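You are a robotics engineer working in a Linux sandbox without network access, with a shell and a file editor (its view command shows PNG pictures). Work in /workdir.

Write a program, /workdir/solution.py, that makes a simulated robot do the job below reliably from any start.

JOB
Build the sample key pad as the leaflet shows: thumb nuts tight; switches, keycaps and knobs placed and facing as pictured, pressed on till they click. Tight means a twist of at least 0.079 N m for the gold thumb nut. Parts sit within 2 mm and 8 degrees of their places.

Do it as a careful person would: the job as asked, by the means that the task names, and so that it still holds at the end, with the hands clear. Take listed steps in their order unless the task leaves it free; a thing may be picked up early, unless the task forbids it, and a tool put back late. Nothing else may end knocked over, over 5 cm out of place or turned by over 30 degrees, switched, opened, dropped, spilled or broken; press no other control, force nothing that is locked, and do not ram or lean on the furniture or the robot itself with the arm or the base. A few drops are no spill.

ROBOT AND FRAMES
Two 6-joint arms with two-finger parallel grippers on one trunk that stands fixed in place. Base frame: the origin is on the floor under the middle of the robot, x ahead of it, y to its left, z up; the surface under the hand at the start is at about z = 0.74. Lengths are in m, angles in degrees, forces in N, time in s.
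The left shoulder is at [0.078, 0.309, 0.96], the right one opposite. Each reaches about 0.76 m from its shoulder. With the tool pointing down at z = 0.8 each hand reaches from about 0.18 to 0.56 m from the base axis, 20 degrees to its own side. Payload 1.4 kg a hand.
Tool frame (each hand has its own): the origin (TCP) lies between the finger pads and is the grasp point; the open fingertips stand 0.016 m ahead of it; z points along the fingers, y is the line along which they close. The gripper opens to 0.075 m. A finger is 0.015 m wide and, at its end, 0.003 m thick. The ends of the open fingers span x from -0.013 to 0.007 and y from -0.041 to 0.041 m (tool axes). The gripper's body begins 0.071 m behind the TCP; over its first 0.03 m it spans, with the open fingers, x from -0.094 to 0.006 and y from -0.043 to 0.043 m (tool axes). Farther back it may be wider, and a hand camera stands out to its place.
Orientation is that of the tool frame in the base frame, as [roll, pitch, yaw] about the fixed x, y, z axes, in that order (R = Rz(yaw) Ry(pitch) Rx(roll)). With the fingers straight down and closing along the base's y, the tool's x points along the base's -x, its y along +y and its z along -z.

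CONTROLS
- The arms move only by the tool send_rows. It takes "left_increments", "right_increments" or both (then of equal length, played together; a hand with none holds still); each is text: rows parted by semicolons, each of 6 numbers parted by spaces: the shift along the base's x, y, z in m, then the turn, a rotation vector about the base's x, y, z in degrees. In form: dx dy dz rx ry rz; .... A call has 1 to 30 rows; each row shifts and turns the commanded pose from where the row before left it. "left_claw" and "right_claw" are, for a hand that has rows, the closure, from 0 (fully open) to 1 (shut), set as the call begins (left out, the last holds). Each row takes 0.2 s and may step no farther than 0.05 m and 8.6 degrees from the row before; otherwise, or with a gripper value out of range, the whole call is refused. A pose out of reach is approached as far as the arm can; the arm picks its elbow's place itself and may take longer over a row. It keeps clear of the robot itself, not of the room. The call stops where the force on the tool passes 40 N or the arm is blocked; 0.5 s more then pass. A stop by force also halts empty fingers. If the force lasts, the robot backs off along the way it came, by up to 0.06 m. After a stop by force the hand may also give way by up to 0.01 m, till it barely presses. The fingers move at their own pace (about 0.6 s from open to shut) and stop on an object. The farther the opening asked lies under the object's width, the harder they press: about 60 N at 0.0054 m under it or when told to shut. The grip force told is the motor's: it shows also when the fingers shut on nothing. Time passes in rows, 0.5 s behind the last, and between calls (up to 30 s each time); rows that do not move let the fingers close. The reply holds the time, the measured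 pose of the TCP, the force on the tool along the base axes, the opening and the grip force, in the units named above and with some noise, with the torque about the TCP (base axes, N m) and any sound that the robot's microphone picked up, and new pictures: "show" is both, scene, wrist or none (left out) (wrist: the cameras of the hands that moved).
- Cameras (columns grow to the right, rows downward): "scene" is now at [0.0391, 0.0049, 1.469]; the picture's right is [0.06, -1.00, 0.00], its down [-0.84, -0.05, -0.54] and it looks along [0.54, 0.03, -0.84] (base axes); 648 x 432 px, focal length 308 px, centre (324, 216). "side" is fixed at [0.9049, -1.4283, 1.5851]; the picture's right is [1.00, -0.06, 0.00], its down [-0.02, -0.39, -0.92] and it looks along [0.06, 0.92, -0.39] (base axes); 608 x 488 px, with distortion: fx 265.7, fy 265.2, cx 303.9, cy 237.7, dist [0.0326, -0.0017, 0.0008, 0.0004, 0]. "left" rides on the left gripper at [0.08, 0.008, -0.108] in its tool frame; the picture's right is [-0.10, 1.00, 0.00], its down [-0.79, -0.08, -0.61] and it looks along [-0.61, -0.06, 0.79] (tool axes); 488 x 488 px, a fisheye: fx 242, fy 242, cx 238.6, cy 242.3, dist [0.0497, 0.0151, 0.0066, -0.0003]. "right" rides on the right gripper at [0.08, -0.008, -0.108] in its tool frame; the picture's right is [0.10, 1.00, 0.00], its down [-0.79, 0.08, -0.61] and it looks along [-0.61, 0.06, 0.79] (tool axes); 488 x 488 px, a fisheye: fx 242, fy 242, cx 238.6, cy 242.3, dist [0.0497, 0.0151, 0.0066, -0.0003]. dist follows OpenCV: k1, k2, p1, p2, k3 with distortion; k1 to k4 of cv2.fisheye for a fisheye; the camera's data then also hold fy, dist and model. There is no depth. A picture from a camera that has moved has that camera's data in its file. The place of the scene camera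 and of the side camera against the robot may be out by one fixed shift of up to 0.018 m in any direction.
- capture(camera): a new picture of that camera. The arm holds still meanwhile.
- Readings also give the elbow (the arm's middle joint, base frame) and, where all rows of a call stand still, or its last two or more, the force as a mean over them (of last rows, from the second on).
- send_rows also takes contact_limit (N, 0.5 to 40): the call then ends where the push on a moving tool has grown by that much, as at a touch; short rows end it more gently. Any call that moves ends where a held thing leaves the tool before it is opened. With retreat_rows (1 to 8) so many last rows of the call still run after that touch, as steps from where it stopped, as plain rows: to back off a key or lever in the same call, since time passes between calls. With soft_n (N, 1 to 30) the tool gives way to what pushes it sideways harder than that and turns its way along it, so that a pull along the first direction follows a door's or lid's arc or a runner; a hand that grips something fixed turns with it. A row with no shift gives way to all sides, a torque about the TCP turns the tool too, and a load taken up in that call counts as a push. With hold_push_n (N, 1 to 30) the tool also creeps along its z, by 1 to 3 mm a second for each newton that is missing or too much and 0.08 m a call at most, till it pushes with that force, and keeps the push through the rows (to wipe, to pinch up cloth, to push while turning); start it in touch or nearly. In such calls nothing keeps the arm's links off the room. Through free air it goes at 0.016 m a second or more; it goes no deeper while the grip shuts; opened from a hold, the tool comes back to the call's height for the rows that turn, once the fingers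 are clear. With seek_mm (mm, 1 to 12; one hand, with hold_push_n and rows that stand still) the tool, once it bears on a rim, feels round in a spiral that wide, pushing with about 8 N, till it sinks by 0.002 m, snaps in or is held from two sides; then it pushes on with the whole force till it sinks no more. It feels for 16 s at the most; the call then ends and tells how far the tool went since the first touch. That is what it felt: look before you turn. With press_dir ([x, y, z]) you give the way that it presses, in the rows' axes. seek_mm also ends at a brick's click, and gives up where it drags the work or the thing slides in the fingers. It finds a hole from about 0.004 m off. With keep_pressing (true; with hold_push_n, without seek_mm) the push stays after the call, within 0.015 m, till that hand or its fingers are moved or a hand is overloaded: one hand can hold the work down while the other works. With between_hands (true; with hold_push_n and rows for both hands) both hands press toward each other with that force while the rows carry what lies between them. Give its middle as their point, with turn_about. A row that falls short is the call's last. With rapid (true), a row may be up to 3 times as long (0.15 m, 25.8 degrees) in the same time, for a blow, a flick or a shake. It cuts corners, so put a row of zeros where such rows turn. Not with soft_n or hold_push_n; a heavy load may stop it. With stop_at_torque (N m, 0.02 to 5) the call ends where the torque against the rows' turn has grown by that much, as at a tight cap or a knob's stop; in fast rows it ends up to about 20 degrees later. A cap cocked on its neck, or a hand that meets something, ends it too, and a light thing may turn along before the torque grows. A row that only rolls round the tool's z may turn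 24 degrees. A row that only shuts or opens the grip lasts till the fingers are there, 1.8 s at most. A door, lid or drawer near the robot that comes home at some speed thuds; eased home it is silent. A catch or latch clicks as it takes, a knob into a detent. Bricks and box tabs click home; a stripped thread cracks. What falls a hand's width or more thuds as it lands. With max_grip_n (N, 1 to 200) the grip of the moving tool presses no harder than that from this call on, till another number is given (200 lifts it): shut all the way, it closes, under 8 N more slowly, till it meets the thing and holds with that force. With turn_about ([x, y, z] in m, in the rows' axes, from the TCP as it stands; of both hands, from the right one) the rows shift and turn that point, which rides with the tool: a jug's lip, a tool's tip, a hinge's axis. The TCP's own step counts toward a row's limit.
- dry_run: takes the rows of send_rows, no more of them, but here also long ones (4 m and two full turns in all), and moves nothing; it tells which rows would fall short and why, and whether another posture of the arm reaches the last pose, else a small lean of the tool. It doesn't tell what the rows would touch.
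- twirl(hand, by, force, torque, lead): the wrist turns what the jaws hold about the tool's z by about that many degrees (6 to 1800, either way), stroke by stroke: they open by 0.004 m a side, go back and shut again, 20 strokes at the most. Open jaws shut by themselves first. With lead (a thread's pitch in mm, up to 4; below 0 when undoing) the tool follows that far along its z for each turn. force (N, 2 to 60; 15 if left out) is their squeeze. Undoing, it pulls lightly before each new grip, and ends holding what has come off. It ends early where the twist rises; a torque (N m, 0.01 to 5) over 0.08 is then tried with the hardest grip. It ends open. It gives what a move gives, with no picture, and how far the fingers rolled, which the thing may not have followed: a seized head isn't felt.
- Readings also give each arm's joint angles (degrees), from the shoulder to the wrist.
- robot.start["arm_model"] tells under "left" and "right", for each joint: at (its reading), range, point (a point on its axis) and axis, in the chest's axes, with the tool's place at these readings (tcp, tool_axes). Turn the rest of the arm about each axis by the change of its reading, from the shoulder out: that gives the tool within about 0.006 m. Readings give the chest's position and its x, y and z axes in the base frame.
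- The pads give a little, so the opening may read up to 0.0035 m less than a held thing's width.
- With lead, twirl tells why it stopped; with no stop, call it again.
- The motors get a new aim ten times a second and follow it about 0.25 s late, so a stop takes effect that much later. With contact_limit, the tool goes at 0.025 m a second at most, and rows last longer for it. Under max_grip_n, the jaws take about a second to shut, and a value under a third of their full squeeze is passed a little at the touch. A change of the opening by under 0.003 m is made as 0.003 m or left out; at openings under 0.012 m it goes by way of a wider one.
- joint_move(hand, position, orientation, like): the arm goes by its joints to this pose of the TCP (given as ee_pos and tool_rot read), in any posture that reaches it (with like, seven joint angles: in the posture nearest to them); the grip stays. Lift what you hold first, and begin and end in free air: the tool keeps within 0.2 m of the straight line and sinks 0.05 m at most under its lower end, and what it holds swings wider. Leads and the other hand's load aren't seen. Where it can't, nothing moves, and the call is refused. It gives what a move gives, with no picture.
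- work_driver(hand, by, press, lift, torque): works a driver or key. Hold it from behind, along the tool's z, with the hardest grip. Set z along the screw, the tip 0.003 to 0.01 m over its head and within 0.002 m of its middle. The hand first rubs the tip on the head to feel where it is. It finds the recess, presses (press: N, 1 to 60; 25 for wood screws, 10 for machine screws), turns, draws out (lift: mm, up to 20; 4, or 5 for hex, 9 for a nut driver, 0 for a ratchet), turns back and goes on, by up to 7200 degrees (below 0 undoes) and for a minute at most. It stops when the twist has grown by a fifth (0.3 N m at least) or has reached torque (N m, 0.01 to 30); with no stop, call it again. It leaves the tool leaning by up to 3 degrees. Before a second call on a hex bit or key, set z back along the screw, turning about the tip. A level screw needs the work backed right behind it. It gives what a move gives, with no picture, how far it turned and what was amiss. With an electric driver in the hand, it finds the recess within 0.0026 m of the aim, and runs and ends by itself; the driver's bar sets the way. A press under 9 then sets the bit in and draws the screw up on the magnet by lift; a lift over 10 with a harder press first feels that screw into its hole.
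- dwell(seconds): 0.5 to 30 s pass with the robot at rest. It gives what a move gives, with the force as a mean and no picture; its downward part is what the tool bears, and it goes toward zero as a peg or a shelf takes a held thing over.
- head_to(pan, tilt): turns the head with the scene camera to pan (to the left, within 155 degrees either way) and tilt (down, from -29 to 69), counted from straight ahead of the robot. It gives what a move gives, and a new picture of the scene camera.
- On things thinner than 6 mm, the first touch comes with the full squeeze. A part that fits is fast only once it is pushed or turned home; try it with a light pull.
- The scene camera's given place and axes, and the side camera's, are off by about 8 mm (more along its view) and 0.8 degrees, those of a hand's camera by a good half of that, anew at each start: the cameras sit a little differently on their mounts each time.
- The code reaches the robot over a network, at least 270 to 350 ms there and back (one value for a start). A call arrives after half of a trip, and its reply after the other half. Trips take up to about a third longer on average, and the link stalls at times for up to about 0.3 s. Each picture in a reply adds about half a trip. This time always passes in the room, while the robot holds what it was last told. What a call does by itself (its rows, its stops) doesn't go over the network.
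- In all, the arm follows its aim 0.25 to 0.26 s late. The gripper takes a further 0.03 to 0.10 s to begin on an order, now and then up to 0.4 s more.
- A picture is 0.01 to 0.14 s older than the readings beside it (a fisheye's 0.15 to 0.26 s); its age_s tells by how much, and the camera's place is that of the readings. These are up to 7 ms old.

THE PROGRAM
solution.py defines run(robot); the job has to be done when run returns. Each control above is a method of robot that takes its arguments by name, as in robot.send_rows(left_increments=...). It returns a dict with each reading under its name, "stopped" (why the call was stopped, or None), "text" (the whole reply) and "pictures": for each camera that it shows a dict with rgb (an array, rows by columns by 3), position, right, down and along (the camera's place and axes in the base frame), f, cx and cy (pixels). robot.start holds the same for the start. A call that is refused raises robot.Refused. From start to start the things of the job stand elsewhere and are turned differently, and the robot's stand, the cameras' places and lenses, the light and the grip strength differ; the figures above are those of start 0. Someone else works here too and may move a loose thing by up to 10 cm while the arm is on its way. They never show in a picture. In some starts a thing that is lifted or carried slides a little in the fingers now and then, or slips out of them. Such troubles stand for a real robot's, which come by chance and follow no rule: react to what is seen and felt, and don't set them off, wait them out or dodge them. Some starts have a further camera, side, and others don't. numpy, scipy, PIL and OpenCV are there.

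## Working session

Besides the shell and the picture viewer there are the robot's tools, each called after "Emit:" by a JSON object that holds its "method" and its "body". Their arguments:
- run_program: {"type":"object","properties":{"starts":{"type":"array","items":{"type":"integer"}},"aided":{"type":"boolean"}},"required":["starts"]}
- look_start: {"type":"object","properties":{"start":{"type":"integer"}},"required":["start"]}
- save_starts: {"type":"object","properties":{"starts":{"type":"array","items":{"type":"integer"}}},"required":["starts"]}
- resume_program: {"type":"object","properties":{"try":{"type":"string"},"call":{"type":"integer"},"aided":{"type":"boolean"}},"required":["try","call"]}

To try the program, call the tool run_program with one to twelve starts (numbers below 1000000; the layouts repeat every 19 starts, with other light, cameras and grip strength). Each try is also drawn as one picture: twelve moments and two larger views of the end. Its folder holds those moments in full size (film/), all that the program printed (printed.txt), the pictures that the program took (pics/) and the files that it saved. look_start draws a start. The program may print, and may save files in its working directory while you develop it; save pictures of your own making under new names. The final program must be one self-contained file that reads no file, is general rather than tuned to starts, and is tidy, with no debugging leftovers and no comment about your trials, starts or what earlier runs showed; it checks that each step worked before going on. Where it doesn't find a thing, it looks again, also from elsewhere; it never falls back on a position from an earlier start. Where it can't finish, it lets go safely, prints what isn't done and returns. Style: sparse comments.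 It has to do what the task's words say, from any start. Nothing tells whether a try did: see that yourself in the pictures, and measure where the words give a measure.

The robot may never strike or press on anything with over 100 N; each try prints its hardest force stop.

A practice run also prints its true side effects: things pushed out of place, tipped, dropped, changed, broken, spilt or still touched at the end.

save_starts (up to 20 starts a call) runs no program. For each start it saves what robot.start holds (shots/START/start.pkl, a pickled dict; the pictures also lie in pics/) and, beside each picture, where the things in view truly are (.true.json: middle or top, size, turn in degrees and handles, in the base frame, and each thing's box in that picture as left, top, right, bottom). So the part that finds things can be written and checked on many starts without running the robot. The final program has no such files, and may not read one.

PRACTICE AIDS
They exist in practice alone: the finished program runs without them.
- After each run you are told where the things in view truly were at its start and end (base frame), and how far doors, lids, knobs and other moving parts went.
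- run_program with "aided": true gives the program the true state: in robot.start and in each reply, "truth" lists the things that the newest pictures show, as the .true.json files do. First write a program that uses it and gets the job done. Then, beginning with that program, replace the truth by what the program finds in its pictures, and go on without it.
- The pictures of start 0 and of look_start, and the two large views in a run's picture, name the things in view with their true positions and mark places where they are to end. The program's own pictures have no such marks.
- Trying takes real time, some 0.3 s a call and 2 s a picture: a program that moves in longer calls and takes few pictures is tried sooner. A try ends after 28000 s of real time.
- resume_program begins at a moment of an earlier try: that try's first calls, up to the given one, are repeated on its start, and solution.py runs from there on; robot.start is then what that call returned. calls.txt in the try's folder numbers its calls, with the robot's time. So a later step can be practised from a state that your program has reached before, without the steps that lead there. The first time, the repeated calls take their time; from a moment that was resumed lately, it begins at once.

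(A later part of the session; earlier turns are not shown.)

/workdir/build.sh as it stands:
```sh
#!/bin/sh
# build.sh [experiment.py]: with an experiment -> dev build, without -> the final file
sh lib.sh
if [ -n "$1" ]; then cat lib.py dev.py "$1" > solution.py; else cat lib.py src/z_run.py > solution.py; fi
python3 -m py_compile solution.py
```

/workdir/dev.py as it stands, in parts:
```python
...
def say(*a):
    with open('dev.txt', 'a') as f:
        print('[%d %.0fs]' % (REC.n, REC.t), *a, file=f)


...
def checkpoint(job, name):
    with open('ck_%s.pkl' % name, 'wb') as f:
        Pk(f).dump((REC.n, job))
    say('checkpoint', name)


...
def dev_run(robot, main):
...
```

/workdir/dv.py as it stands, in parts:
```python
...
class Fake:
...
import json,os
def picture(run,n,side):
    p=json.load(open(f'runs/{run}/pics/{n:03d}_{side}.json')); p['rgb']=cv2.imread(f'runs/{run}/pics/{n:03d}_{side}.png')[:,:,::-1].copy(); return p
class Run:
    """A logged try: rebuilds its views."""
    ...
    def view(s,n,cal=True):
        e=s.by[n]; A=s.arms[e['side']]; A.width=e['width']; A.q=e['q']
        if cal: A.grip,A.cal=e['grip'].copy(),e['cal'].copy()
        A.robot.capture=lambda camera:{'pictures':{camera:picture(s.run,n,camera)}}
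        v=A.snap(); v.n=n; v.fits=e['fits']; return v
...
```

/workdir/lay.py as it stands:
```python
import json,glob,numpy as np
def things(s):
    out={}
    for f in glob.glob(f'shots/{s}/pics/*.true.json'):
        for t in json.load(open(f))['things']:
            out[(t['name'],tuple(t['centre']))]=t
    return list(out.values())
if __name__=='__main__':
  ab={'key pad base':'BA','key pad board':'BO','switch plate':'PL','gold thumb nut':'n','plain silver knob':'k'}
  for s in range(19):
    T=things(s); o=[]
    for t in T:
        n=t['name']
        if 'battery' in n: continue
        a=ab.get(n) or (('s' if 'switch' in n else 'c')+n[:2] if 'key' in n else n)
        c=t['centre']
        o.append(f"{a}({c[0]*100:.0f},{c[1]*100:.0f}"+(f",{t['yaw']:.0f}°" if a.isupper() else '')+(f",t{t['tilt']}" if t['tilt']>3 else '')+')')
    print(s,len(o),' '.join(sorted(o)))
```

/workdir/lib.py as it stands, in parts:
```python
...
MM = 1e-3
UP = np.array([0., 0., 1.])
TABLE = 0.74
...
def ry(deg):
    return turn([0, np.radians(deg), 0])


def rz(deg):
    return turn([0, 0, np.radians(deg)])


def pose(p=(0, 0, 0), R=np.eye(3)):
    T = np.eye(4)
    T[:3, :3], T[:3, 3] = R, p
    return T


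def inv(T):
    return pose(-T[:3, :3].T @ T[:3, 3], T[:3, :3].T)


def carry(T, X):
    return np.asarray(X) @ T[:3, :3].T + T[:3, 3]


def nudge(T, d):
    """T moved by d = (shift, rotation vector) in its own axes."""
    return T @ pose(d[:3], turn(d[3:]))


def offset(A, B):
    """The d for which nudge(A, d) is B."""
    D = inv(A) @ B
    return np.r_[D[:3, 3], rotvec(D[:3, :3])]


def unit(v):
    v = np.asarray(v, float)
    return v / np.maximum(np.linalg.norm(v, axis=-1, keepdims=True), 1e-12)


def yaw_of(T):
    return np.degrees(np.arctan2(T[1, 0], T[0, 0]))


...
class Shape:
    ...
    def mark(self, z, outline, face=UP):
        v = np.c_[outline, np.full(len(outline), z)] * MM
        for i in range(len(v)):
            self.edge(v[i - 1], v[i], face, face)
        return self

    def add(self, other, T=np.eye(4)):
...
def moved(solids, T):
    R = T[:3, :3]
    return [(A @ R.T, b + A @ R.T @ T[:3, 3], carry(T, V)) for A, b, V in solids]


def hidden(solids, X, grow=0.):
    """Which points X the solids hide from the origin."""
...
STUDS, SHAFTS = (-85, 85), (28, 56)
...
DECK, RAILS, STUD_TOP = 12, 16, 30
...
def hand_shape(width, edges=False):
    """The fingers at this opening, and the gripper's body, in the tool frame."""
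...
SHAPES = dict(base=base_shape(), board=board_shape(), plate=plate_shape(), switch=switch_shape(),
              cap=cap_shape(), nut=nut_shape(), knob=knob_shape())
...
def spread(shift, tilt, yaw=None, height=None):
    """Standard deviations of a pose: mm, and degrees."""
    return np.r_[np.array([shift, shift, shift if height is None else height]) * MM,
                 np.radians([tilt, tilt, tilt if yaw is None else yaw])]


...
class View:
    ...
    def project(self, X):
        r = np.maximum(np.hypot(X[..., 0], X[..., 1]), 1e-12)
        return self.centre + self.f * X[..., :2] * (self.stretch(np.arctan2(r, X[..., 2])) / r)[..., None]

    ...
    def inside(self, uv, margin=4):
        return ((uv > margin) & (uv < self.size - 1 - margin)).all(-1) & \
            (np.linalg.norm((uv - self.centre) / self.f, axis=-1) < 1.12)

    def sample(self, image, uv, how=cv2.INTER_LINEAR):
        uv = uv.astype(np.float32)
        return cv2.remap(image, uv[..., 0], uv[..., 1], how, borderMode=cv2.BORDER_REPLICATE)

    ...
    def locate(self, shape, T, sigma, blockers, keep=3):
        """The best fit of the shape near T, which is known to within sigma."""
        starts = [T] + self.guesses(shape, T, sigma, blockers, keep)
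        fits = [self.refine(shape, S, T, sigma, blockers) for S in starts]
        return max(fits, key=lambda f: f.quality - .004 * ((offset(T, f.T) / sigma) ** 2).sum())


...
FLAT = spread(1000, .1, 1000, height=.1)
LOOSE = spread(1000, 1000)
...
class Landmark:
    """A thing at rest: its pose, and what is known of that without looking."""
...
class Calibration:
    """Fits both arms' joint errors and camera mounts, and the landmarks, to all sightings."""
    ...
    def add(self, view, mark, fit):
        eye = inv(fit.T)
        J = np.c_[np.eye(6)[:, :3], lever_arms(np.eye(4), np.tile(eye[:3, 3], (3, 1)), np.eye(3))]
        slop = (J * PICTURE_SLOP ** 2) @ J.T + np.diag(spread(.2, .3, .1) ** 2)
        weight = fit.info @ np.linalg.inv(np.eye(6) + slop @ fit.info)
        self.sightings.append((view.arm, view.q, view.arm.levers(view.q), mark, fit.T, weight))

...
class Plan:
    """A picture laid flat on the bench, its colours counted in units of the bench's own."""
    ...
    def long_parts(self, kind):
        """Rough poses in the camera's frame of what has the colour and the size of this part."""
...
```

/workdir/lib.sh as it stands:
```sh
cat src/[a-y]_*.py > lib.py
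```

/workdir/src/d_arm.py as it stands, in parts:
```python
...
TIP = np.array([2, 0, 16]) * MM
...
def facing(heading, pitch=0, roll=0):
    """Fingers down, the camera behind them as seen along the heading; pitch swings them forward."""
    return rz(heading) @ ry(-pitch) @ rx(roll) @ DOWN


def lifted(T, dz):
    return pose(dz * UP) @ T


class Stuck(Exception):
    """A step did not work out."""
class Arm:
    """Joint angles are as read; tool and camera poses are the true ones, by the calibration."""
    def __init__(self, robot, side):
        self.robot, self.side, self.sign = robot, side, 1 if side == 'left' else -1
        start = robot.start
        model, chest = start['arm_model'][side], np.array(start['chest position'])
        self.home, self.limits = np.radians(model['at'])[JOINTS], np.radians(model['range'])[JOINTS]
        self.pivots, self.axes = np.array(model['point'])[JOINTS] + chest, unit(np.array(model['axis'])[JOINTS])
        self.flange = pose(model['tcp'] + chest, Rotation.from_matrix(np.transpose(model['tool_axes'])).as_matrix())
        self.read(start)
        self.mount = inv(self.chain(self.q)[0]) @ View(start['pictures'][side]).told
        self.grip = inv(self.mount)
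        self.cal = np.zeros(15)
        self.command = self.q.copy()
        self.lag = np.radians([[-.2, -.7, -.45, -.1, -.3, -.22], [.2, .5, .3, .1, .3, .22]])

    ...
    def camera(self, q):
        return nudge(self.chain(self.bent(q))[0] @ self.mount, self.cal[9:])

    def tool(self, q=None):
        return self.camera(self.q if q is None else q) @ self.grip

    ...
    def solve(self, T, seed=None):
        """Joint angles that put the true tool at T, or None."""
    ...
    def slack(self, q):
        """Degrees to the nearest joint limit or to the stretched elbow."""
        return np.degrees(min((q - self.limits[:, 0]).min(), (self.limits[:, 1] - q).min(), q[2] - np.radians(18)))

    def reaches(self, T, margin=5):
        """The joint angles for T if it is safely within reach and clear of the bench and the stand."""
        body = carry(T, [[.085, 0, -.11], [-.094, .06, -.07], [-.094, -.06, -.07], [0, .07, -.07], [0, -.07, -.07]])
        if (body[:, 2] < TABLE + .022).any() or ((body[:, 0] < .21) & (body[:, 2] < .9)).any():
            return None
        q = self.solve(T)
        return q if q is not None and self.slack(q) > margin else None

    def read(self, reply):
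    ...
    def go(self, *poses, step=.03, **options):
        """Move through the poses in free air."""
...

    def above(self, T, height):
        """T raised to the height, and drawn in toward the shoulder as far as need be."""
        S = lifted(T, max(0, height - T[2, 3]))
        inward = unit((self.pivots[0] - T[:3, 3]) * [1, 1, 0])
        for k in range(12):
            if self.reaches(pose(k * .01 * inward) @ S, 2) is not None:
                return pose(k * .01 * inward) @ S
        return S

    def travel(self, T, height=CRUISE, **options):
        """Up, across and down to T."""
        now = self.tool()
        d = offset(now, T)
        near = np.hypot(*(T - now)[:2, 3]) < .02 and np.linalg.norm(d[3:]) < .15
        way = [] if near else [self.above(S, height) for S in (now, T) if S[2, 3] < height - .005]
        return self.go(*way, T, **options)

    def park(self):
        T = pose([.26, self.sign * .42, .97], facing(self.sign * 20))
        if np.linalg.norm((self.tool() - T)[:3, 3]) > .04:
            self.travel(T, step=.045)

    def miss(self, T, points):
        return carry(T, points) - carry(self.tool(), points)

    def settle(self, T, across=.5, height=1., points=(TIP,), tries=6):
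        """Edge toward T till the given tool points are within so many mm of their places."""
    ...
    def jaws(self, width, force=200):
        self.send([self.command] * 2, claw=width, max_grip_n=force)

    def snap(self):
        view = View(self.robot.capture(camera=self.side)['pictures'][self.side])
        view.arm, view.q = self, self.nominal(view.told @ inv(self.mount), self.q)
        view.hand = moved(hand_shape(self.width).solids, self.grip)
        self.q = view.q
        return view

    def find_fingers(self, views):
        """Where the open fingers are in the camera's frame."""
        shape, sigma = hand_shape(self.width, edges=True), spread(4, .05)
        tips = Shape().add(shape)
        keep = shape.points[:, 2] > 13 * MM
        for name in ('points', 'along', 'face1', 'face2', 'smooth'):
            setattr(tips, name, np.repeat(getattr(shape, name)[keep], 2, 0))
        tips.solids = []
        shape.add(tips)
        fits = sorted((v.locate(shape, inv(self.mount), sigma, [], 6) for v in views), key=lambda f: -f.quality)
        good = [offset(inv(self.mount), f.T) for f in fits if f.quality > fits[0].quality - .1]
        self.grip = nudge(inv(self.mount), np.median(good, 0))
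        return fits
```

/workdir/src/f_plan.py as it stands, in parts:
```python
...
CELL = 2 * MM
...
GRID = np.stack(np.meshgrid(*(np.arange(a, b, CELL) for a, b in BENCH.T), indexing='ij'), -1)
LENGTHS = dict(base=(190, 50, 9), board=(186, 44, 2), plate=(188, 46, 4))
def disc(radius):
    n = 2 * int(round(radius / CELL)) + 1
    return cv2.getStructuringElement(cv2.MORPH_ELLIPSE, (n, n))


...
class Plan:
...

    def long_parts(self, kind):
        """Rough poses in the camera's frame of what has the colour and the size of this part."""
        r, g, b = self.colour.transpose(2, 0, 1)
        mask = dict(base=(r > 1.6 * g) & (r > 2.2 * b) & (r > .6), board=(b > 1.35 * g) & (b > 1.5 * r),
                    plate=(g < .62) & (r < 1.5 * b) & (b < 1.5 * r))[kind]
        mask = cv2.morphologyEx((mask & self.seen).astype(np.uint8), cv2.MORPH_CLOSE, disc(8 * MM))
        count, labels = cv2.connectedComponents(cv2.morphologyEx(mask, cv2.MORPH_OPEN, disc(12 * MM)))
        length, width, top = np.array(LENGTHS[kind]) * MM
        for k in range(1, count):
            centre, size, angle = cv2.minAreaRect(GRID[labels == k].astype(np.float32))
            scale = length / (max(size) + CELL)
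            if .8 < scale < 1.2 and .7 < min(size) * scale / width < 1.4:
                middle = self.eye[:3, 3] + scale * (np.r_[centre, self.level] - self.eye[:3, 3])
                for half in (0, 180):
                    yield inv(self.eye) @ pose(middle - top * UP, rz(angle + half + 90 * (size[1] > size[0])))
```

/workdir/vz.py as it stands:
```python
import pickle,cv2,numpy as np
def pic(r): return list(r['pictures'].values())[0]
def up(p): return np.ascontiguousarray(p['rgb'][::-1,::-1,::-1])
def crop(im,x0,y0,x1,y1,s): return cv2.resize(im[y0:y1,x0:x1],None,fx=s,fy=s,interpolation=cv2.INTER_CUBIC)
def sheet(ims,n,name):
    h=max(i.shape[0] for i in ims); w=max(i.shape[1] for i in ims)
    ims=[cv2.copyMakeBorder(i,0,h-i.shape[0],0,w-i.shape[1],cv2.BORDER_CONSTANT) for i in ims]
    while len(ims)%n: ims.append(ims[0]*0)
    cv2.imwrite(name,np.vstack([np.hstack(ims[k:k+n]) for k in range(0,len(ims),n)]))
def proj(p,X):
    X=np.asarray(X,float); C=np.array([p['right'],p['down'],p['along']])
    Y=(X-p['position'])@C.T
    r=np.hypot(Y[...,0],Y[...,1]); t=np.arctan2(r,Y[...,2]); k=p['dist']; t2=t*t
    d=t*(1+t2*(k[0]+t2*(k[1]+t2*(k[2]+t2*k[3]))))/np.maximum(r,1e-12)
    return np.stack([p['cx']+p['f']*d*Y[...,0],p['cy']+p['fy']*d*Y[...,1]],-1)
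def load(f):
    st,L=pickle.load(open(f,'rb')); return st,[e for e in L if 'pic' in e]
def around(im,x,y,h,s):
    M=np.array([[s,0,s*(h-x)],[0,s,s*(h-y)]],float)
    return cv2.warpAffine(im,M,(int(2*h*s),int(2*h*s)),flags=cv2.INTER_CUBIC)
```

```bash
cd /workdir && ls runs/008_start2/pics runs/007_start18/pics | tr '\n' ' '; cat runs/008_start2/calls.txt | head -12 | tr '\n' ';'
```

```text
runs/007_start18/pics: 000_left.json 000_left.png 000_right.json 000_right.png 000_scene.json 000_scene.png 000_side.json 000_side.png 006_left.json 006_left.png 009_left.json 009_left.png 014_left.json 014_left.png 016_left.json 016_left.png 021_left.json 021_left.png 024_left.json 024_left.png 034_left.json 034_left.png 039_left.json 039_left.png 081_right.json 081_right.png 086_right.json 086_right.png 091_right.json 091_right.png 096_right.json 096_right.png 100_right.json 100_right.png 106_right.json 106_right.png 110_right.json 110_right.png 115_right.json 115_right.png 120_right.json 120_right.png 124_right.json 124_right.png 129_right.json 129_right.png 134_right.json 134_right.png 139_right.json 139_right.png 143_right.json 143_right.png 148_right.json 148_right.png 153_right.json 153_right.png 157_right.json 157_right.png 162_right.json 162_right.png 166_right.json 166_right.png 171_right.json 171_right.png  runs/008_start2/pics: 000_left.json 000_left.png 000_right.json 000_right.png 000_scene.json 000_scene.png 000_side.json 000_side.png 003_left.json 003_left.png 006_left.json 006_left.png 009_left.json 009_left.png 011_left.json 011_left.png 014_left.json 014_left.png 016_left.json 016_left.png 019_left.json 019_left.png 021_left.json 021_left.png 025_right.json 025_right.png 027_right.json 027_right.png 030_right.json 030_right.png 032_right.json 032_right.png 035_right.json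 035_right.png 037_right.json 037_right.png 040_right.json 040_right.png 042_right.json 042_right.png 1 2.1 s send_rows;2 4.0 s send_rows;3 4.3 s capture;4 6.5 s send_rows;5 6.8 s capture;6 12.2 s send_rows;7 12.5 s capture;8 16.0 s send_rows;9 16.4 s capture;10 20.6 s send_rows;11 20.9 s capture;12 22.9 s send_rows;
```

```bash
cd /workdir && python3 - <<'E'
s=open('dv.py').read()
s=s.replace('''def picture(run,n,side):
''','''def picture(run,k,side):
    fs=sorted({int(f.split('_')[0]) for f in os.listdir(f'runs/{run}/pics')}); fs=[f for f in fs if f>0]; n=fs[k]
''').replace("picture(s.run,n,camera)","picture(s.run,[x['n'] for x in s.views].index(n)-len(s.views),camera)")
open('dv.py','w').write(s)
E
export OMP_NUM_THREADS=1; python3 - <<'E'
from dv import *
R=Run('008_start2')
sheet([up(picture(R.run,k,R.views[k]['side']))[130:] for k in list(range(8))+[12]],3,'v/a.png')
E
```

```text
(no output)
```

View /workdir/v/a.png

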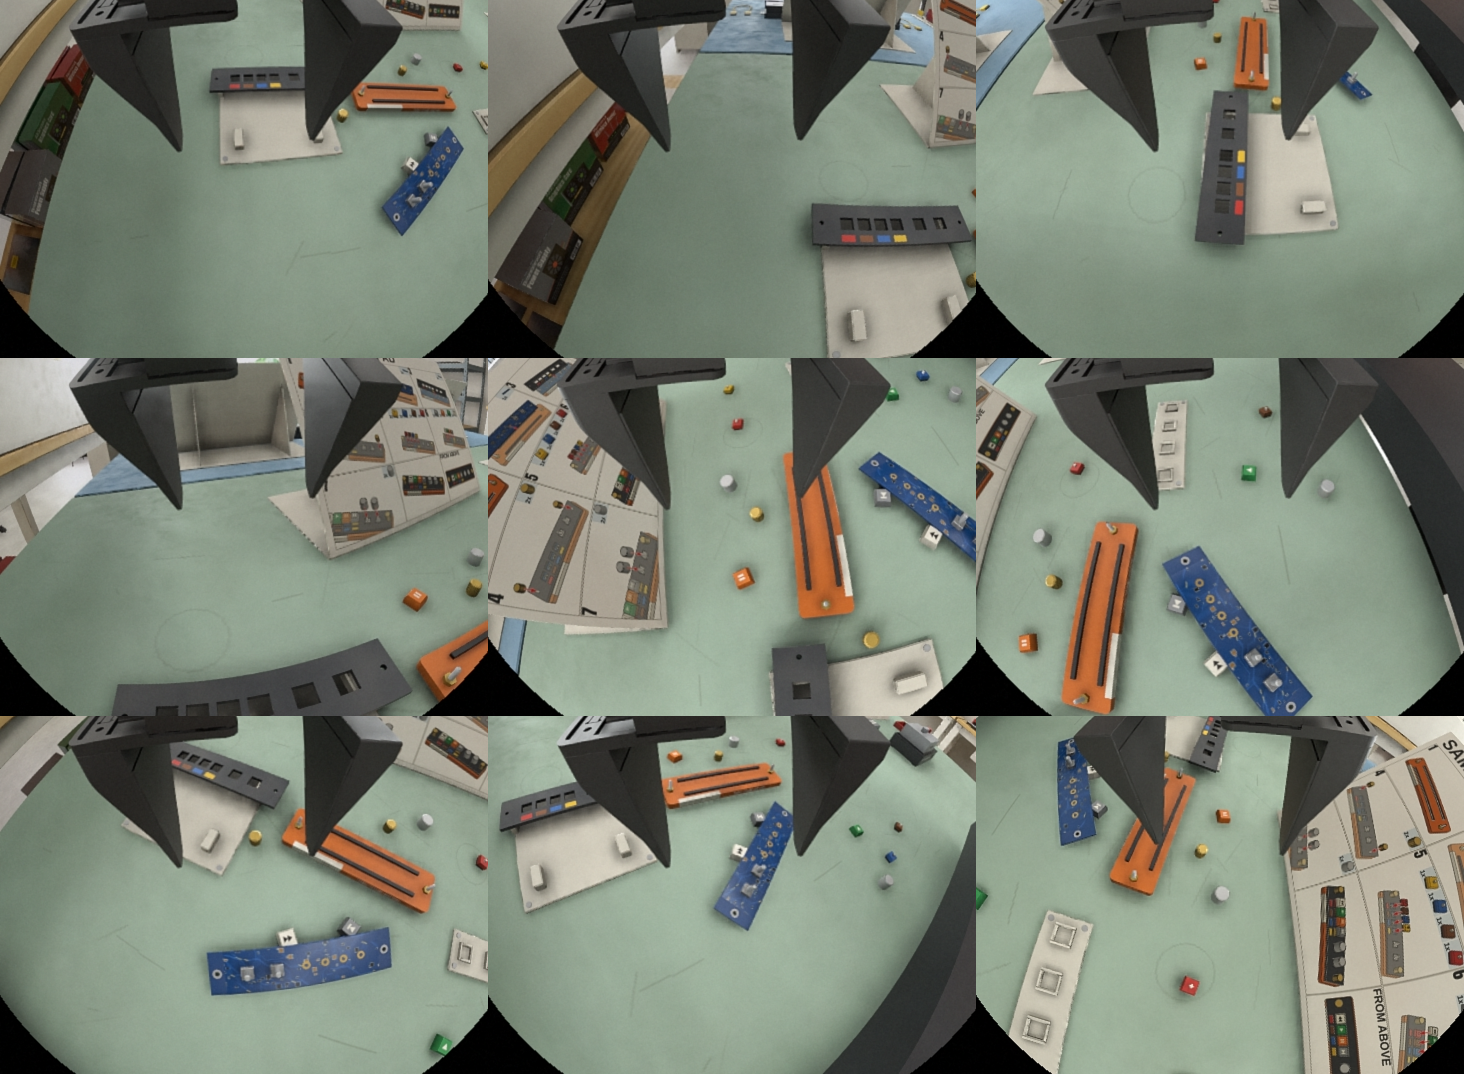

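```bash
cd /workdir && cat > src/g_bench.py <<'E'


# ---------------------------------------------------------------- finding things

SURVEY = [(.36, .30, .90, 0, 0, 0), (.50, .44, .90, 10, 15, 0), (.52, .30, .89, -85, 0, 0), (.56, .24, .90, -10, 30, 0),
          (.51, .06, .89, -90, 0, 20), (.36, -.02, .88, -90, 0, 0), (.40, .14, .88, 30, -10, 0),
          (.33, .16, .88, -30, 0, -15)]
GOOD = .62


def upright(T, z=TABLE):
    return pose([T[0, 3], T[1, 3], z], rz(yaw_of(T)))


def colours(view, T, points):
    """The picture's colours at points of a thing (mm), where the hand does not hide them."""
    X = carry(T, np.asarray(points, float) * MM)
    uv = view.project(X)
    shown = view.inside(uv) & ~hidden(view.hand, X, MM)
    return view.sample(view.rgb, uv[:, None])[:, 0], shown


def label_side(view, T):
    """Above zero if the base's white label shows where this pose has it, below if it shows opposite."""
    spots = np.array([[x, -22, DECK] for x in range(-72, -25, 4)])
    (a, seen_a), (b, seen_b) = (colours(view, T, spots * [s, s, 1]) for s in (1, -1))
    white = [np.median(c[s, 2] / (c[s, 0] + 1)) > .6 if s.sum() > 2 else None for c, s in ((a, seen_a), (b, seen_b))]
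    return sum(sign * (2 * w - 1) for sign, w in zip((1, -1), white) if w is not None)


class Thing:
    def __init__(self, name, kind):
        self.name, self.kind, self.shape, self.mark = name, kind, SHAPES[kind], None

    @property
    def T(self):
        return self.mark.T

    def rests(self, T, sigma=LOOSE):
        self.mark = Landmark(T, sigma)


class Bench:
    """What is known of the bench, and the looking that tells it."""

    def __init__(self, robot):
        self.robot, self.arms = robot, [Arm(robot, 'left'), Arm(robot, 'right')]
        self.calibration = Calibration(self.arms)
        self.base, self.board, self.plate = self.long = [Thing(k, k) for k in ('base', 'board', 'plate')]

    def use(self, arm):
        self.arms[arm is self.arms[0]].park()
        return arm

    def tour(self, arm):
        views = []
        for x, y, z, heading, pitch, roll in SURVEY:
            T = pose([x, y * arm.sign, z], facing(heading * arm.sign, pitch, roll * arm.sign))
            if arm.reaches(T) is not None:
                self.use(arm).travel(T, step=.045)
                views.append(arm.snap())
        return views

    def spot_long(self, view, thing):
        """The best fit of a long part anywhere in the picture, or None."""
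        poses = [T for T in Plan(view).long_parts(thing.kind) if thing is not self.base or label_side(view, T) >= 0]
        fits = [view.locate(thing.shape, T, spread(4, 5, 3), view.hand) for T in poses]
        fits = [f for f in fits if f.quality > GOOD and (thing is not self.base or label_side(view, f.T) > 0)]
        return max(fits, key=lambda f: f.quality, default=None)

    def calibrate(self, views, things):
        """Find the long parts in the pictures and fit the arms' errors to them."""
        seen = set()
        for thing in things:
            fits = [(v, self.spot_long(v, thing)) for v in views]
            for view, fit in sorted((p for p in fits if p[1]), key=lambda p: -p[1].quality):
                T = view.arm.camera(view.q) @ fit.T
                if thing.mark is None:
                    thing.rests(*((upright(T), FLAT) if thing is self.base else (T, LOOSE)))
                d = offset(thing.T, T)
                if np.linalg.norm(d[:3]) < .08 and np.linalg.norm(d[3:]) < .4:
                    self.calibration.add(view, thing.mark, fit)
                    seen.add((view, thing))
        self.calibration.solve(3, 1e4)
        for sigma in (spread(4, 1.5), spread(2, .7)):
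            for view in views:
                for thing in things:
                    if thing.mark and (view, thing) not in seen:
                        fit = view.locate(thing.shape, inv(view.arm.camera(view.q)) @ thing.T, sigma, view.hand)
                        if fit.quality > GOOD and fit.count > 100:
                            self.calibration.add(view, thing.mark, fit)
                            seen.add((view, thing))
            self.calibration.solve(3)
E
sh lib.sh; cat > t2.py <<'E'
from dv import *
import lay,time,sys
names={'base':'key pad base','board':'key pad board','plate':'switch plate'}
for s in (0,2,8,15):
    R=Run(f'008_start{s}'); B=Bench(Fake(R.start)); R.arms=dict(left=B.arms[0],right=B.arms[1]); TT={t['name']:t for t in lay.things(s)}
    for A in B.arms:
        t0=time.time()
        V=[R.view(e['n'],False) for e in R.views if e['side']==A.side]
        A.find_fingers(V); V=[R.view(v.n,False) for v in V]
        n0=len(B.calibration.sightings); B.calibrate(V,B.long)
        print(s,A.side,'t%.1f'%(time.time()-t0),'n',len(B.calibration.sightings)-n0,'misfit',np.array(B.calibration.misfit[n0:]).round(),np.degrees(A.cal[:9]),A.cal[9:12]*1e3,offset(inv(A.mount),A.grip)[:3]*1e3)
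        print('    ',[(t.name,((carry(t.T,[0,0,{'base':.015,'board':.0098,'plate':.0025}[t.kind]])-TT[names[t.kind]]['centre'])*1e3).round().tolist(),round(yaw_of(t.T)-TT[names[t.kind]]['yaw'],1),round(np.degrees(np.arccos(t.T[2,2])),1)) for t in B.long if t.mark])
E
export OMP_NUM_THREADS=1 OPENBLAS_NUM_THREADS=1; python3 t2.py | sed 's/np.float64//g'
```

```text
0 left t2.6 n 15 misfit [   3.    5.    9.   28.    6. 1015.    2.    4.   22.    1.   11.   27.    3.   62.    3.] [-0.   -0.28 -0.01 -2.36  2.23 -1.8  -2.43  2.8  -5.26] [ 3.44  2.77 -7.98] [-2.01 -4.79  6.48]
     [('base', [12.0, 7.0, -0.0], (-0.1), (0.1)), ('board', [11.0, 7.0, 2.0], (0.2), (2.6)), ('plate', [10.0, 8.0, 1.0], (0.4), (0.4))]
0 right t1.9 n 8 misfit [ 7.  4.  4.  2.  7.  7. 15.  2.] [ 0.61  0.49 -0.37 -2.97  0.91  3.5  -2.44  1.25  1.11] [ 1.36  1.63 -1.69] [ 1.44 -1.82 -4.84]
     [('base', [10.0, 5.0, -0.0], (-0.4), (0.1)), ('board', [10.0, 4.0, 2.0], (-0.1), (1.9)), ('plate', [10.0, 4.0, 1.0], (0.2), (0.5))]
2 left t2.7 n 19 misfit [ 0.  3.  3.  7.  1. 10.  7. 30.  1. 27.  4.  3. 17. 13.  1.  3. 11. 27.  1.] [ 0.   -0.08  0.79  1.68  1.35  1.71 -1.83  1.63 -4.33] [-1.64  1.    2.1 ] [ 3.33  2.35 -3.74]
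     [('base', [-10.0, 4.0, 0.0], (0.1), (0.1)), ('board', [-10.0, 3.0, 3.0], (0.7), (13.5)), ('plate', [-12.0, 4.0, 1.0], (0.1), (1.0))]
2 right t2.3 n 12 misfit [ 3.  2. 23. 37.  2. 12.  2.  1.  1.  8. 23. 31.] [ 1.8   0.26 -0.14  0.11  2.08  1.01  0.07 -0.73 -2.19] [-1.87 -4.47 -6.35] [-6.41  3.53 -1.53]
     [('base', [-8.0, 7.0, -0.0], (0.6), (0.1)), ('board', [-8.0, 4.0, 2.0], (1.1), (13.8)), ('plate', [-11.0, 6.0, 1.0], (0.5), (0.8))]
8 left t1.6 n 1 misfit [0.] [0. 0. 0. 0. 0. 0. 0. 0. 0.] [0. 0. 0.] [-1.11 -0.16  4.17]
     [('plate', [13.0, 7.0, 0.0], (-5.7), (3.1))]
8 right t1.1 n 0 misfit [] [0. 0. 0. 0. 0. 0. 0. 0. 0.] [0. 0. 0.] [-5.74  2.39  6.21]
     [('plate', [13.0, 7.0, 0.0], (-5.7), (3.1))]
15 left t2.1 n 11 misfit [ 3. 15.  7.  9.  1. 22. 28.  5. 13. 25.  3.] [ 0.01  0.28 -0.03 -1.11 -0.6   0.82 -1.69  0.59 -1.83] [ 1.71  2.78 -0.98] [ 1.6  -3.   -3.34]
     [('base', [1.0, -3.0, 0.0], (-0.2), (0.1)), ('plate', [1.0, -4.0, 1.0], (-0.2), (15.7))]
15 right t2.2 n 8 misfit [12.  4.  2.  5.  5.  4. 14. 18.] [-1.45  0.7  -0.97  4.07  1.47  1.41  0.26 -1.27 -2.64] [ 1.65  0.49 -4.88] [-3.73  0.9   4.08]
     [('base', [-6.0, -14.0, 0.0], (-1.7), (0.1)), ('board', [-5.0, -11.0, 3.0], (-2.0), (2.2)), ('plate', [0.0, -15.0, 1.0], (-1.7), (15.7))]
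```

```bash
cd /workdir && export OMP_NUM_THREADS=1; python3 - <<'E'
from dv import *
R=Run('008_start8'); ims=[]
for e in R.views[:8]:
    v=R.view(e['n']); P=Plan(v)
    for k in ('base','board','plate'):
        print(e['n'],k,[(round(f.quality,2),f.count,label_side(v,T),label_side(v,f.T)) for T in P.long_parts(k) for f in [v.locate(SHAPES[k],T,spread(4,5,3),v.hand)]],end='; ')
    print()
    if len(ims)<6 and e['n'] not in (5,9): ims.append(np.ascontiguousarray(v.rgb[::-1,::-1,::-1][130:]).astype(np.uint8))
sheet(ims,3,'v/a.png')
E
```

```text
3 base []; 3 board []; 3 plate []; 
5 base []; 5 board [(0.39, 465, np.int64(0), np.int64(0)), (0.33, 456, np.int64(0), np.int64(0))]; 5 plate [(0.48, 596, np.int64(0), np.int64(0)), (0.72, 596, np.int64(0), np.int64(0))]; 
7 base []; 7 board []; 7 plate []; 
9 base []; 9 board []; 9 plate []; 
11 base []; 11 board []; 11 plate [(0.53, 621, np.int64(0), np.int64(0)), (0.53, 621, np.int64(0), np.int64(-2))]; 
13 base []; 13 board []; 13 plate []; 
15 base []; 15 board []; 15 plate []; 
17 base []; 17 board []; 17 plate []; 
```

View /workdir/v/a.png

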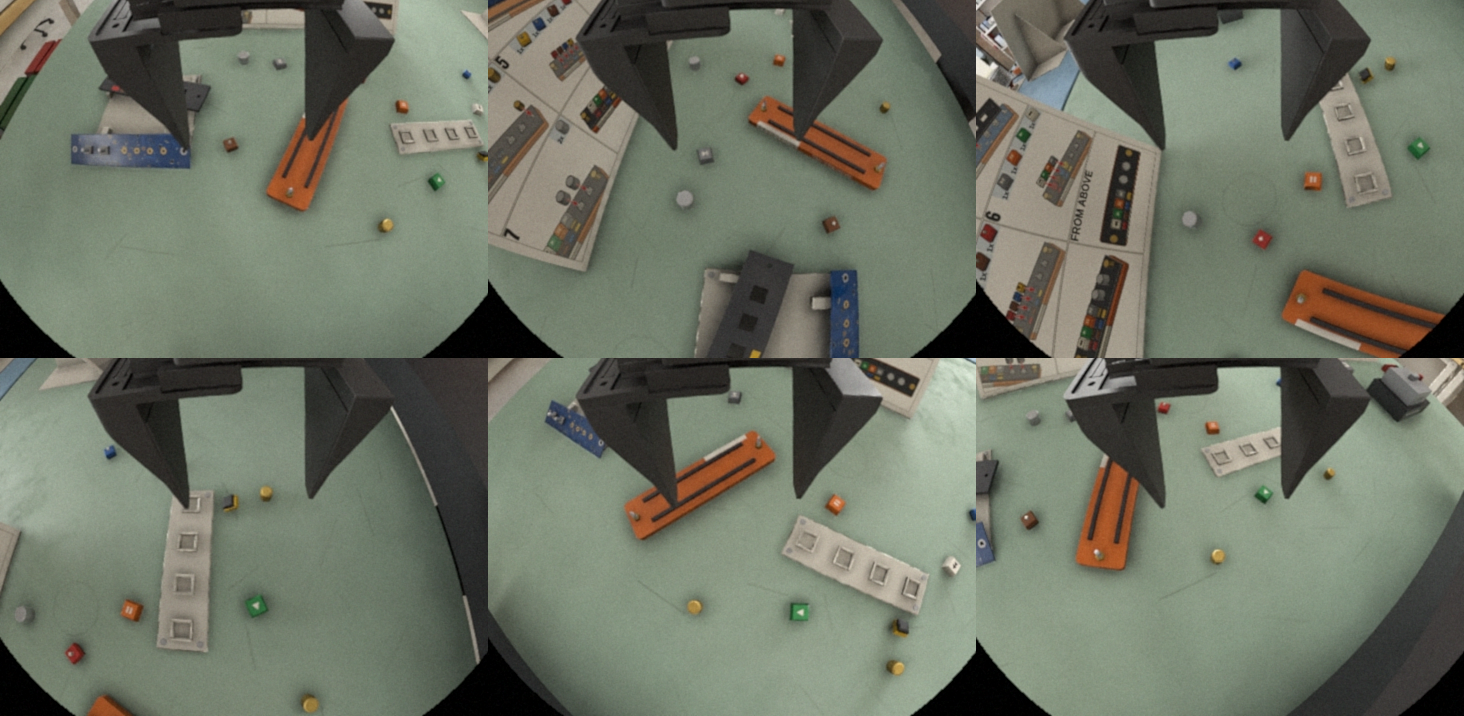

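```bash
cd /workdir && python3 - <<'E'
s=open('src/f_plan.py').read()
a=s.index("    def long_parts")
s=s[:a]+'''    def patches(self, kind):
        """The cells of each patch that has the colour of this long part."""
        r, g, b = self.colour.transpose(2, 0, 1)
        mask = dict(base=(r > 1.6 * g) & (r > 2.2 * b) & (r > .6), board=(b > 1.2 * g) & (b > 1.22 * r),
                    plate=(g < .62) & (r < 1.5 * b) & (b < 1.5 * r) & (b > .9 * g))[kind]
        mask = cv2.morphologyEx((mask & self.seen).astype(np.uint8), cv2.MORPH_CLOSE, disc(8 * MM))
        mask = cv2.morphologyEx(mask, cv2.MORPH_OPEN, disc(12 * MM))
        count, labels = cv2.connectedComponents(mask | cv2.dilate(mask, disc(16 * MM)) & ~self.seen)
        return [GRID[(labels == k) & (mask > 0)].astype(np.float32) for k in range(1, count)]

    def long_parts(self, kind):
        """Rough poses in the camera's frame of the patches that also have its size."""
        length, width, top = np.array(LENGTHS[kind]) * MM
        for cells in self.patches(kind):
            centre, size, angle = cv2.minAreaRect(cells)
            scale = length / (max(size) + CELL)
            if .8 < scale < 1.2 and .7 < min(size) * scale / width < 1.4:
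                middle = self.eye[:3, 3] + scale * (np.r_[centre, self.level] - self.eye[:3, 3])
                for half in (0, 180):
                    yield inv(self.eye) @ pose(middle - top * UP, rz(angle + half + 90 * (size[1] > size[0])))
'''
open('src/f_plan.py','w').write(s)

s=open('src/d_arm.py').read()
s=s.replace('''    def above(self, T, height):''','''    def bearing(self, point):
        return np.degrees(np.arctan2(*(point[:2] - self.pivots[0, :2])[::-1]))

    def viewpoint(self, point, swing, lean=0, height=.23):
        """A pose within reach that has the point in the clear part of the picture, or None."""
        bearing = self.bearing(point)
        for more in range(0, 50, 5):
            R = rz(bearing) @ ry(-lean - more) @ facing(swing * self.sign)
            sight = R @ unit([-.17, 0, 1])
            T = pose(point + sight * height / sight[2] - R @ self.mount[:3, 3], R)
            if self.reaches(T) is not None:
                return T
        return None

    def above(self, T, height):''')
s=s.replace("        self.command = self.q.copy()\n        self.lag","        self.command, self.held, self.hold = self.q.copy(), None, None\n        self.lag")
open('src/d_arm.py','w').write(s)

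s=open('src/g_bench.py').read()
s=s.replace('''SURVEY = [(.36, .30, .90, 0, 0, 0), (.50, .44, .90, 10, 15, 0), (.52, .30, .89, -85, 0, 0), (.56, .24, .90, -10, 30, 0),
          (.51, .06, .89, -90, 0, 20), (.36, -.02, .88, -90, 0, 0), (.40, .14, .88, 30, -10, 0),
          (.33, .16, .88, -30, 0, -15)]''','''SURVEY = [(.40, .32, .91, 0, 0, 0), (.52, .38, .91, 0, 15, 0), (.56, .22, .91, -10, 25, 0),
          (.50, .04, .90, -80, 0, 20), (.36, -.02, .89, -80, 0, 0), (.38, .12, .89, -10, 0, -10)]''')
s=s.replace('''    def calibrate(self, views, things):''','''    def look(self, arm, point, swing=0, lean=0, height=.23):
        """A picture of the point, or None if the arm has no such view of it."""
        T = arm.viewpoint(point, swing, lean, height)
        if T is not None:
            self.use(arm).travel(T, step=.045)
            return arm.snap()
        return None

    def hunt(self, thing, views):
        """Look more closely at the patches of a long part's colour till it is found. Returns the new pictures."""
        arm, extra, tried = views[0].arm, [], []
        patches = [c for v in views for c in Plan(v).patches(thing.kind) if 250 < len(c) < 3500]
        for cells in sorted(patches, key=lambda c: abs(len(c) - 2100)):
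            point = np.r_[cells.mean(0), TABLE]
            if sum(np.linalg.norm(point - p) < .06 for p in tried) < 2 and len(tried) < 8:
                tried.append(point)
                view = self.look(arm, point, (0, -60)[len(tried) % 2], height=.26)
                extra += [view] if view else []
                if view and self.spot_long(view, thing):
                    break
        return extra

    def calibrate(self, views, things):''')
s=s.replace('''        seen = set()
        for thing in things:
            fits = [(v, self.spot_long(v, thing)) for v in views]''','''        seen = set()
        for thing in things:
            fits = [(v, self.spot_long(v, thing)) for v in views]''')
s+='''
    def get_bearings(self):
        """Find the three long parts, and calibrate the left arm on them."""
        arm = self.arms[0]
        views = self.tour(arm)
        arm.find_fingers(views)
        for thing in self.long:
            if not any(self.spot_long(v, thing) for v in views):
                views += self.hunt(thing, views)
        self.calibrate(views, self.long)
        missing = [t.name for t in self.long if t.mark is None]
        if missing:
            raise Stuck('cannot find the ' + ' or the '.join(missing))
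        close = [self.look(arm, thing.T[:3, 3], swing, lean, .19) for thing, swing, lean in (
            (self.plate, -80, 0), (self.plate, 30, 25), (self.board, 60, 0), (self.board, -50, 20),
            (self.base, 70, 15), (self.base, 0, -10), (self.base, -70, 0))]
        close = [v for v in close if v]
        self.calibrate(close, self.long)
        arm.find_fingers(views + close)
        return views + close
'''
open('src/g_bench.py','w').write(s)
s=open('src/d_arm.py').read()
s=s.replace('''        view.hand = moved(hand_shape(self.width).solids, self.grip)
''','''        view.hand = moved(hand_shape(self.width).solids, self.grip)
''')
s=s.replace('''        self.grip = nudge(inv(self.mount), np.median(good, 0))
        return fits
''','''        self.grip = nudge(inv(self.mount), np.median(good, 0))
        for view in views:
            view.hand = moved(hand_shape(self.width).solids, self.grip)
''')
open('src/d_arm.py','w').write(s)
E
cat > exp/e1.py <<'E'


def grasp(tip, heading, pitch=0, roll=0):
    R = facing(heading, pitch, roll)
    return pose(np.array(tip) * MM - R @ TIP, R)


def see(view, thing, sigma=spread(2, 1), more=()):
    eye = view.arm.camera(view.q)
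    fit = view.locate(thing.shape, inv(eye) @ thing.T, sigma, view.hand + list(more))
    say('see', thing.name, 'q %.2f n %d' % (fit.quality, fit.count), 'moved', mmdeg(offset(thing.T, eye @ fit.T)))
    if fit.quality > .55:
        thing.rests(eye @ fit.T)
    return fit


def mmdeg(d):
    return np.r_[d[:3] / MM, np.degrees(d[3:])]


def see_held(view, sigma=spread(1.5, 2)):
    arm = view.arm
    fit = view.locate(arm.held.shape, arm.grip @ arm.hold, sigma, view.hand)
    new = inv(arm.grip) @ fit.T
    say('held', arm.held.name, 'q %.2f n %d' % (fit.quality, fit.count), 'moved', mmdeg(offset(arm.hold, new)))
    if fit.quality > .5:
        arm.hold = new
    return moved(arm.held.shape.solids, arm.grip @ arm.hold)


def choose(arm, thing, Gs, goal):
    best = []
    for cost, G in Gs:
        qs = [arm.reaches(S) for T in (thing.T, goal) for S in (T @ G, lifted(T @ G, .03))]
        if all(q is not None for q in qs):
            best.append((cost - .2 * min(15, min(arm.slack(q) for q in qs)), G))
    say('grasps', len(best))
    return min(best, key=lambda b: b[0])[1]


def pick(arm, thing, G, opening, force=200):
    arm.travel(lifted(thing.T @ G, .03), claw=opening)
    see(arm.snap(), thing, spread(3, 1.5))
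    T = thing.T @ G
    arm.go(lifted(T, .012))
    arm.settle(lifted(T, .012), 1, 2)
    arm.go(T, step=.006)
    arm.settle(T, 1, .8)
    say('at grasp', arm.miss(T, [TIP]) / MM, arm.force)
    arm.held, arm.hold = thing, inv(arm.tool()) @ thing.T
    arm.jaws(0, force)
    say('gripped', arm.width, arm.reply[arm.side + '_grip_force'], arm.miss(T, [TIP]) / MM, arm.force)
    arm.go(lifted(T, .03), step=.01)
    see_held(arm.snap(), spread(2, 3))


def main(robot):
    B = Bench(robot)
    arm = B.arms[0]
    B.get_bearings()
    say('cal', np.degrees(arm.cal[:9]), arm.cal[9:12] / MM, np.round(B.calibration.misfit))
    checkpoint(B, 'cal')
    goal = pose([.31, .03, TABLE], rz(-90))
    G = choose(arm, B.base, [(p * .1, grasp([0, 0, 4], h, p)) for h in (0, 180) for p in (0, 10, 20)], goal)
    pick(arm, B.base, G, .066)
    T = goal @ inv(arm.hold)
    arm.travel(lifted(T, .01))
    see_held(arm.snap())
    T = goal @ inv(arm.hold)
    for dz in (3, 1, -1, -3):
        arm.go(lifted(T, dz * MM), step=.004)
        say('down', dz, arm.miss(T, [TIP]) / MM, arm.force)
    arm.jaws(.062)
    arm.held = None
    B.base.rests(goal)
    arm.go(lifted(T, .04), step=.01)
    see(arm.snap(), B.base)
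    say('base', B.base.T[:3, 3], yaw_of(B.base.T), B.base.T[2, :2])
    checkpoint(B, 'base')
    seat = pose([0, 0, RAILS * MM])
    G = choose(arm, B.board, [(p * .1, grasp([28, 0, 2.6], h, p)) for h in (90, -90) for p in (0, 10, 20)], B.base.T @ seat)
    pick(arm, B.board, G, .024)
    for dz in (45, 20):
        arm.travel(lifted(B.base.T @ seat @ inv(arm.hold), dz * MM))
        v = arm.snap()
        see(v, B.base, more=see_held(v))
    checkpoint(B, 'hover')
    holes = carry(arm.hold, [[x * MM, 0, 0] for x in STUDS])
    T = B.base.T @ seat @ inv(arm.hold)
    for dz in (16, 14, 12, 10, 6, 2):
        if dz > 13:
            say(arm.settle(lifted(T, dz * MM), .4, 1, holes))
        else:
            arm.go(lifted(T, dz * MM), step=.002)
        say('down', dz, (arm.miss(T, holes) / MM).ravel(), arm.force)
        v = arm.snap()
        see(v, B.base, more=see_held(v))
        say('   rel', mmdeg(offset(B.base.T @ seat, arm.tool() @ arm.hold)))


def run(robot):
    dev_run(robot, main)
E
sh build.sh exp/e1.py
```

```text
(no output)
```

Emit:
{"method": "run_program", "body": {"starts": [0], "aided": true}}

```text
start 0: the program ran to its end; ended at 137 s after 88 calls; force stops 0; side effects: wkey board is still touched; picture: runs/009_start0/film.png
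truly, at the start (base frame, m): key pad base middle [0.454, 0.014, 0.755], turned -9.0 degrees; key pad board middle [0.417, 0.297, 0.752], turned -115.0 degrees; switch plate middle [0.582, 0.289, 0.758], turned -89.0 degrees; gold thumb nut middle [0.418, -0.159, 0.747], turned 106.0 degrees; plain silver knob middle [0.54, -0.168, 0.748], turned -33.0 degrees; gold thumb nut middle [0.605, -0.203, 0.747], turned -24.0 degrees; plain silver knob middle [0.396, -0.222, 0.748], turned -45.0 degrees; red key switch middle [0.69, -0.264, 0.748], turned -80.0 degrees; brown key switch middle [0.584, -0.06, 0.748], turned 172.0 degrees; blue key switch middle [0.351, -0.207, 0.748], turned 69.0 degrees; yellow key switch middle [0.682, -0.153, 0.748], turned 113.0 degrees; white back keycap middle [0.667, 0.056, 0.745], turned 68.0 degrees; green play keycap middle [0.518, 0.192, 0.745], turned -55.0 degrees; orange pause keycap middle [0.607, 0.101, 0.745], turned -157.0 degrees; grey skip keycap middle [0.485, -0.274, 0.745], turned 59.0 degrees; corroded grey battery middle [0.61, -0.46, 0.766], turned -90.0 degrees
truly, at the end (base frame, m): key pad base middle [0.295, 0.026, 0.755], turned -91.0 degrees; key pad board middle [0.294, 0.027, 0.768], turned -91.0 degrees; switch plate middle [0.582, 0.289, 0.758], turned -89.0 degrees; gold thumb nut middle [0.418, -0.159, 0.747], turned 106.0 degrees; plain silver knob middle [0.54, -0.168, 0.748], turned -33.0 degrees; gold thumb nut middle [0.605, -0.203, 0.747], turned -24.0 degrees; plain silver knob middle [0.396, -0.222, 0.748], turned -45.0 degrees; red key switch middle [0.69, -0.264, 0.748], turned -80.0 degrees; brown key switch middle [0.584, -0.06, 0.748], turned 172.0 degrees; blue key switch middle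 [0.351, -0.207, 0.748], turned 69.0 degrees; yellow key switch middle [0.682, -0.153, 0.748], turned 113.0 degrees; white back keycap middle [0.667, 0.056, 0.745], turned 68.0 degrees; green play keycap middle [0.518, 0.192, 0.745], turned -55.0 degrees; orange pause keycap middle [0.607, 0.101, 0.745], turned -157.0 degrees; grey skip keycap middle [0.485, -0.274, 0.745], turned 59.0 degrees; battery cover middle [0.495, -0.665, 0.82], turned -90.0 degrees
calls 88 pictures 27 sim 135.9 real 108
```

```bash
cd /workdir && cat $(ls -d runs/* | tail -1)/dev.txt
```

```text
[27 54s] cal [ 0.   -0.44 -0.01 -2.34  2.33 -1.77 -1.63  0.02 -3.88] [ 4.28  1.95 -6.63] [  12.   22.    4.   48.    3.    4.    3.    5.    5.    6.   23.    3.    8.    4.    4.    2.    4.    1. 2387. 1385.    4.    1.    4.   32.]
[27 54s] checkpoint cal
[27 54s] grasps 2
[29 62s] see base q 0.81 n 782 moved [ 1.13  2.05  0.18 -0.18  0.23  0.26]
[35 69s] at grasp [[-0.45  0.84  0.21]] [-0.8  0.7  0.5]
[36 71s] gripped 0.0488 60.6 [[-0.33  1.87  0.31]] [-2.1  0.4  0.9]
[38 72s] held base q 0.80 n 647 moved [-0.65 -0.65  0.22  0.06 -0.42 -0.4 ]
[40 79s] held base q 0.77 n 648 moved [-0.04 -0.03 -0.16 -0.05  0.06 -0.01]
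[41 81s] down 3 [[-0.39 -2.8  -3.71]] [-0.2  0.  -5.7]
[42 82s] down 1 [[ 2.92 -1.43 -1.44]] [-0.3  0.4 -4.6]
[43 83s] down -1 [[ 2.58 -1.34 -1.38]] [ 0.7  0.  -0.6]
[44 84s] down -3 [[ 0.32 -3.06 -0.9 ]] [-2.3  0.3  0.6]
[47 88s] see base q 0.81 n 773 moved [-2.36 -1.58  1.29 -0.63  0.29 -0.25]
[47 88s] base [0.31 0.03 0.74] -90.25072895556767 [-0.01 -0.01]
[47 88s] checkpoint base
[47 88s] grasps 1
[49 92s] see board q 0.80 n 602 moved [-0.76  0.17  0.62  0.02 -0.01  0.04]
[59 104s] at grasp [[-0.18 -0.03  0.07]] [1.8 0.2 0. ]
[60 106s] gripped 0.011 59.8 [[ 0.85 -0.24  0.62]] [-1.4  0.8  1.4]
[62 107s] held board q 0.73 n 559 moved [-0.23  1.68  0.09 -0.12 -0.05 -0.72]
[64 111s] held board q 0.75 n 559 moved [-0.01  0.03 -0.09 -0.09 -0.13 -0.01]
[64 111s] see base q 0.75 n 542 moved [-2.54 -1.23 -1.15  2.26  0.12  0.39]
[66 113s] held board q 0.75 n 559 moved [ 0.03  0.07 -0.01 -0.23 -0.    0.02]
[66 113s] see base q 0.68 n 420 moved [ 1.18  1.67  1.51  1.21 -0.46 -0.39]
[66 113s] checkpoint hover
[72 121s] False
[72 121s] down 16 [  0.79  -0.41 -15.31   0.59  -0.41 -15.64] [ 0.7 -0.9 -1.3]
[73 121s] held board q 0.75 n 560 moved [-0.02 -0.   -0.01 -0.14 -0.05 -0.02]
[73 121s] see base q 0.69 n 340 moved [ 0.15  0.88  0.83  0.24 -0.18  0.19]
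[73 121s]    rel [-0.33 -0.86 14.68 -0.59  0.02 -0.21]
[79 128s] False
[79 128s] down 14 [  2.53   0.82 -13.86   1.69   0.82 -13.97] [ 0.7 -1.1 -1.3]
[80 128s] held board q 0.74 n 559 moved [ 0.03  0.02 -0.   -0.05  0.02  0.03]
[80 128s] see base q 0.65 n 339 moved [ 0.88 -1.53 -0.47  0.08  0.09 -0.2 ]
[80 128s]    rel [-0.37 -0.87 13.54 -0.67  0.05  0.29]
[81 130s] down 12 [ -0.72  -0.15 -12.29  -2.19  -0.15 -12.24] [-1.   0.9  0.7]
[82 130s] held board q 0.74 n 559 moved [-0.01 -0.03 -0.01  0.15  0.01  0.01]
[82 130s] see base q 0.79 n 354 moved [-1.15  1.11 -1.09 -0.15  0.12 -0.05]
[82 130s]    rel [ 0.84  1.03 11.2  -0.03  0.23  0.29]
[83 132s] down 10 [ -0.81   0.97 -10.24  -0.84   0.97 -10.03] [ 0.7  0.2 -1.3]
[84 132s] held board q 0.74 n 560 moved [-0.02  0.03 -0.   -0.1  -0.03 -0.02]
[84 132s] see base q 0.77 n 368 moved [ 0.48 -0.15  1.41  0.44  0.04  0.16]
[84 132s]    rel [ 0.39  1.22  9.56 -0.61 -0.05 -0.09]
[85 134s] down 6 [ 0.1  -0.63 -5.42 -0.17 -0.62 -5.09] [ 0.3 -0.3  1.1]
[86 134s] held board q 0.72 n 559 moved [ 0.01 -0.01  0.01  0.05  0.03  0.03]
[86 134s] see base q 0.60 n 302 moved [-0.18  0.1  -0.15  1.12  0.02 -0.09]
[86 134s]    rel [-0.58  0.48  4.81 -1.66 -0.02  0.06]
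[87 136s] down 2 [ 0.37 -0.   -1.84  0.43 -0.   -1.28] [ 0.2 -0.2 -0.3]
[88 136s] held board q 0.72 n 559 moved [ 0.02 -0.02  0.03 -0.01  0.    0.02]
[88 136s] see base q 0.52 n 278 moved [-0.63 -0.51  0.32 -0.51 -1.38 -0.51]
[88 136s]    rel [-0.31 -0.22  0.86 -1.76  0.05  0.02]
```

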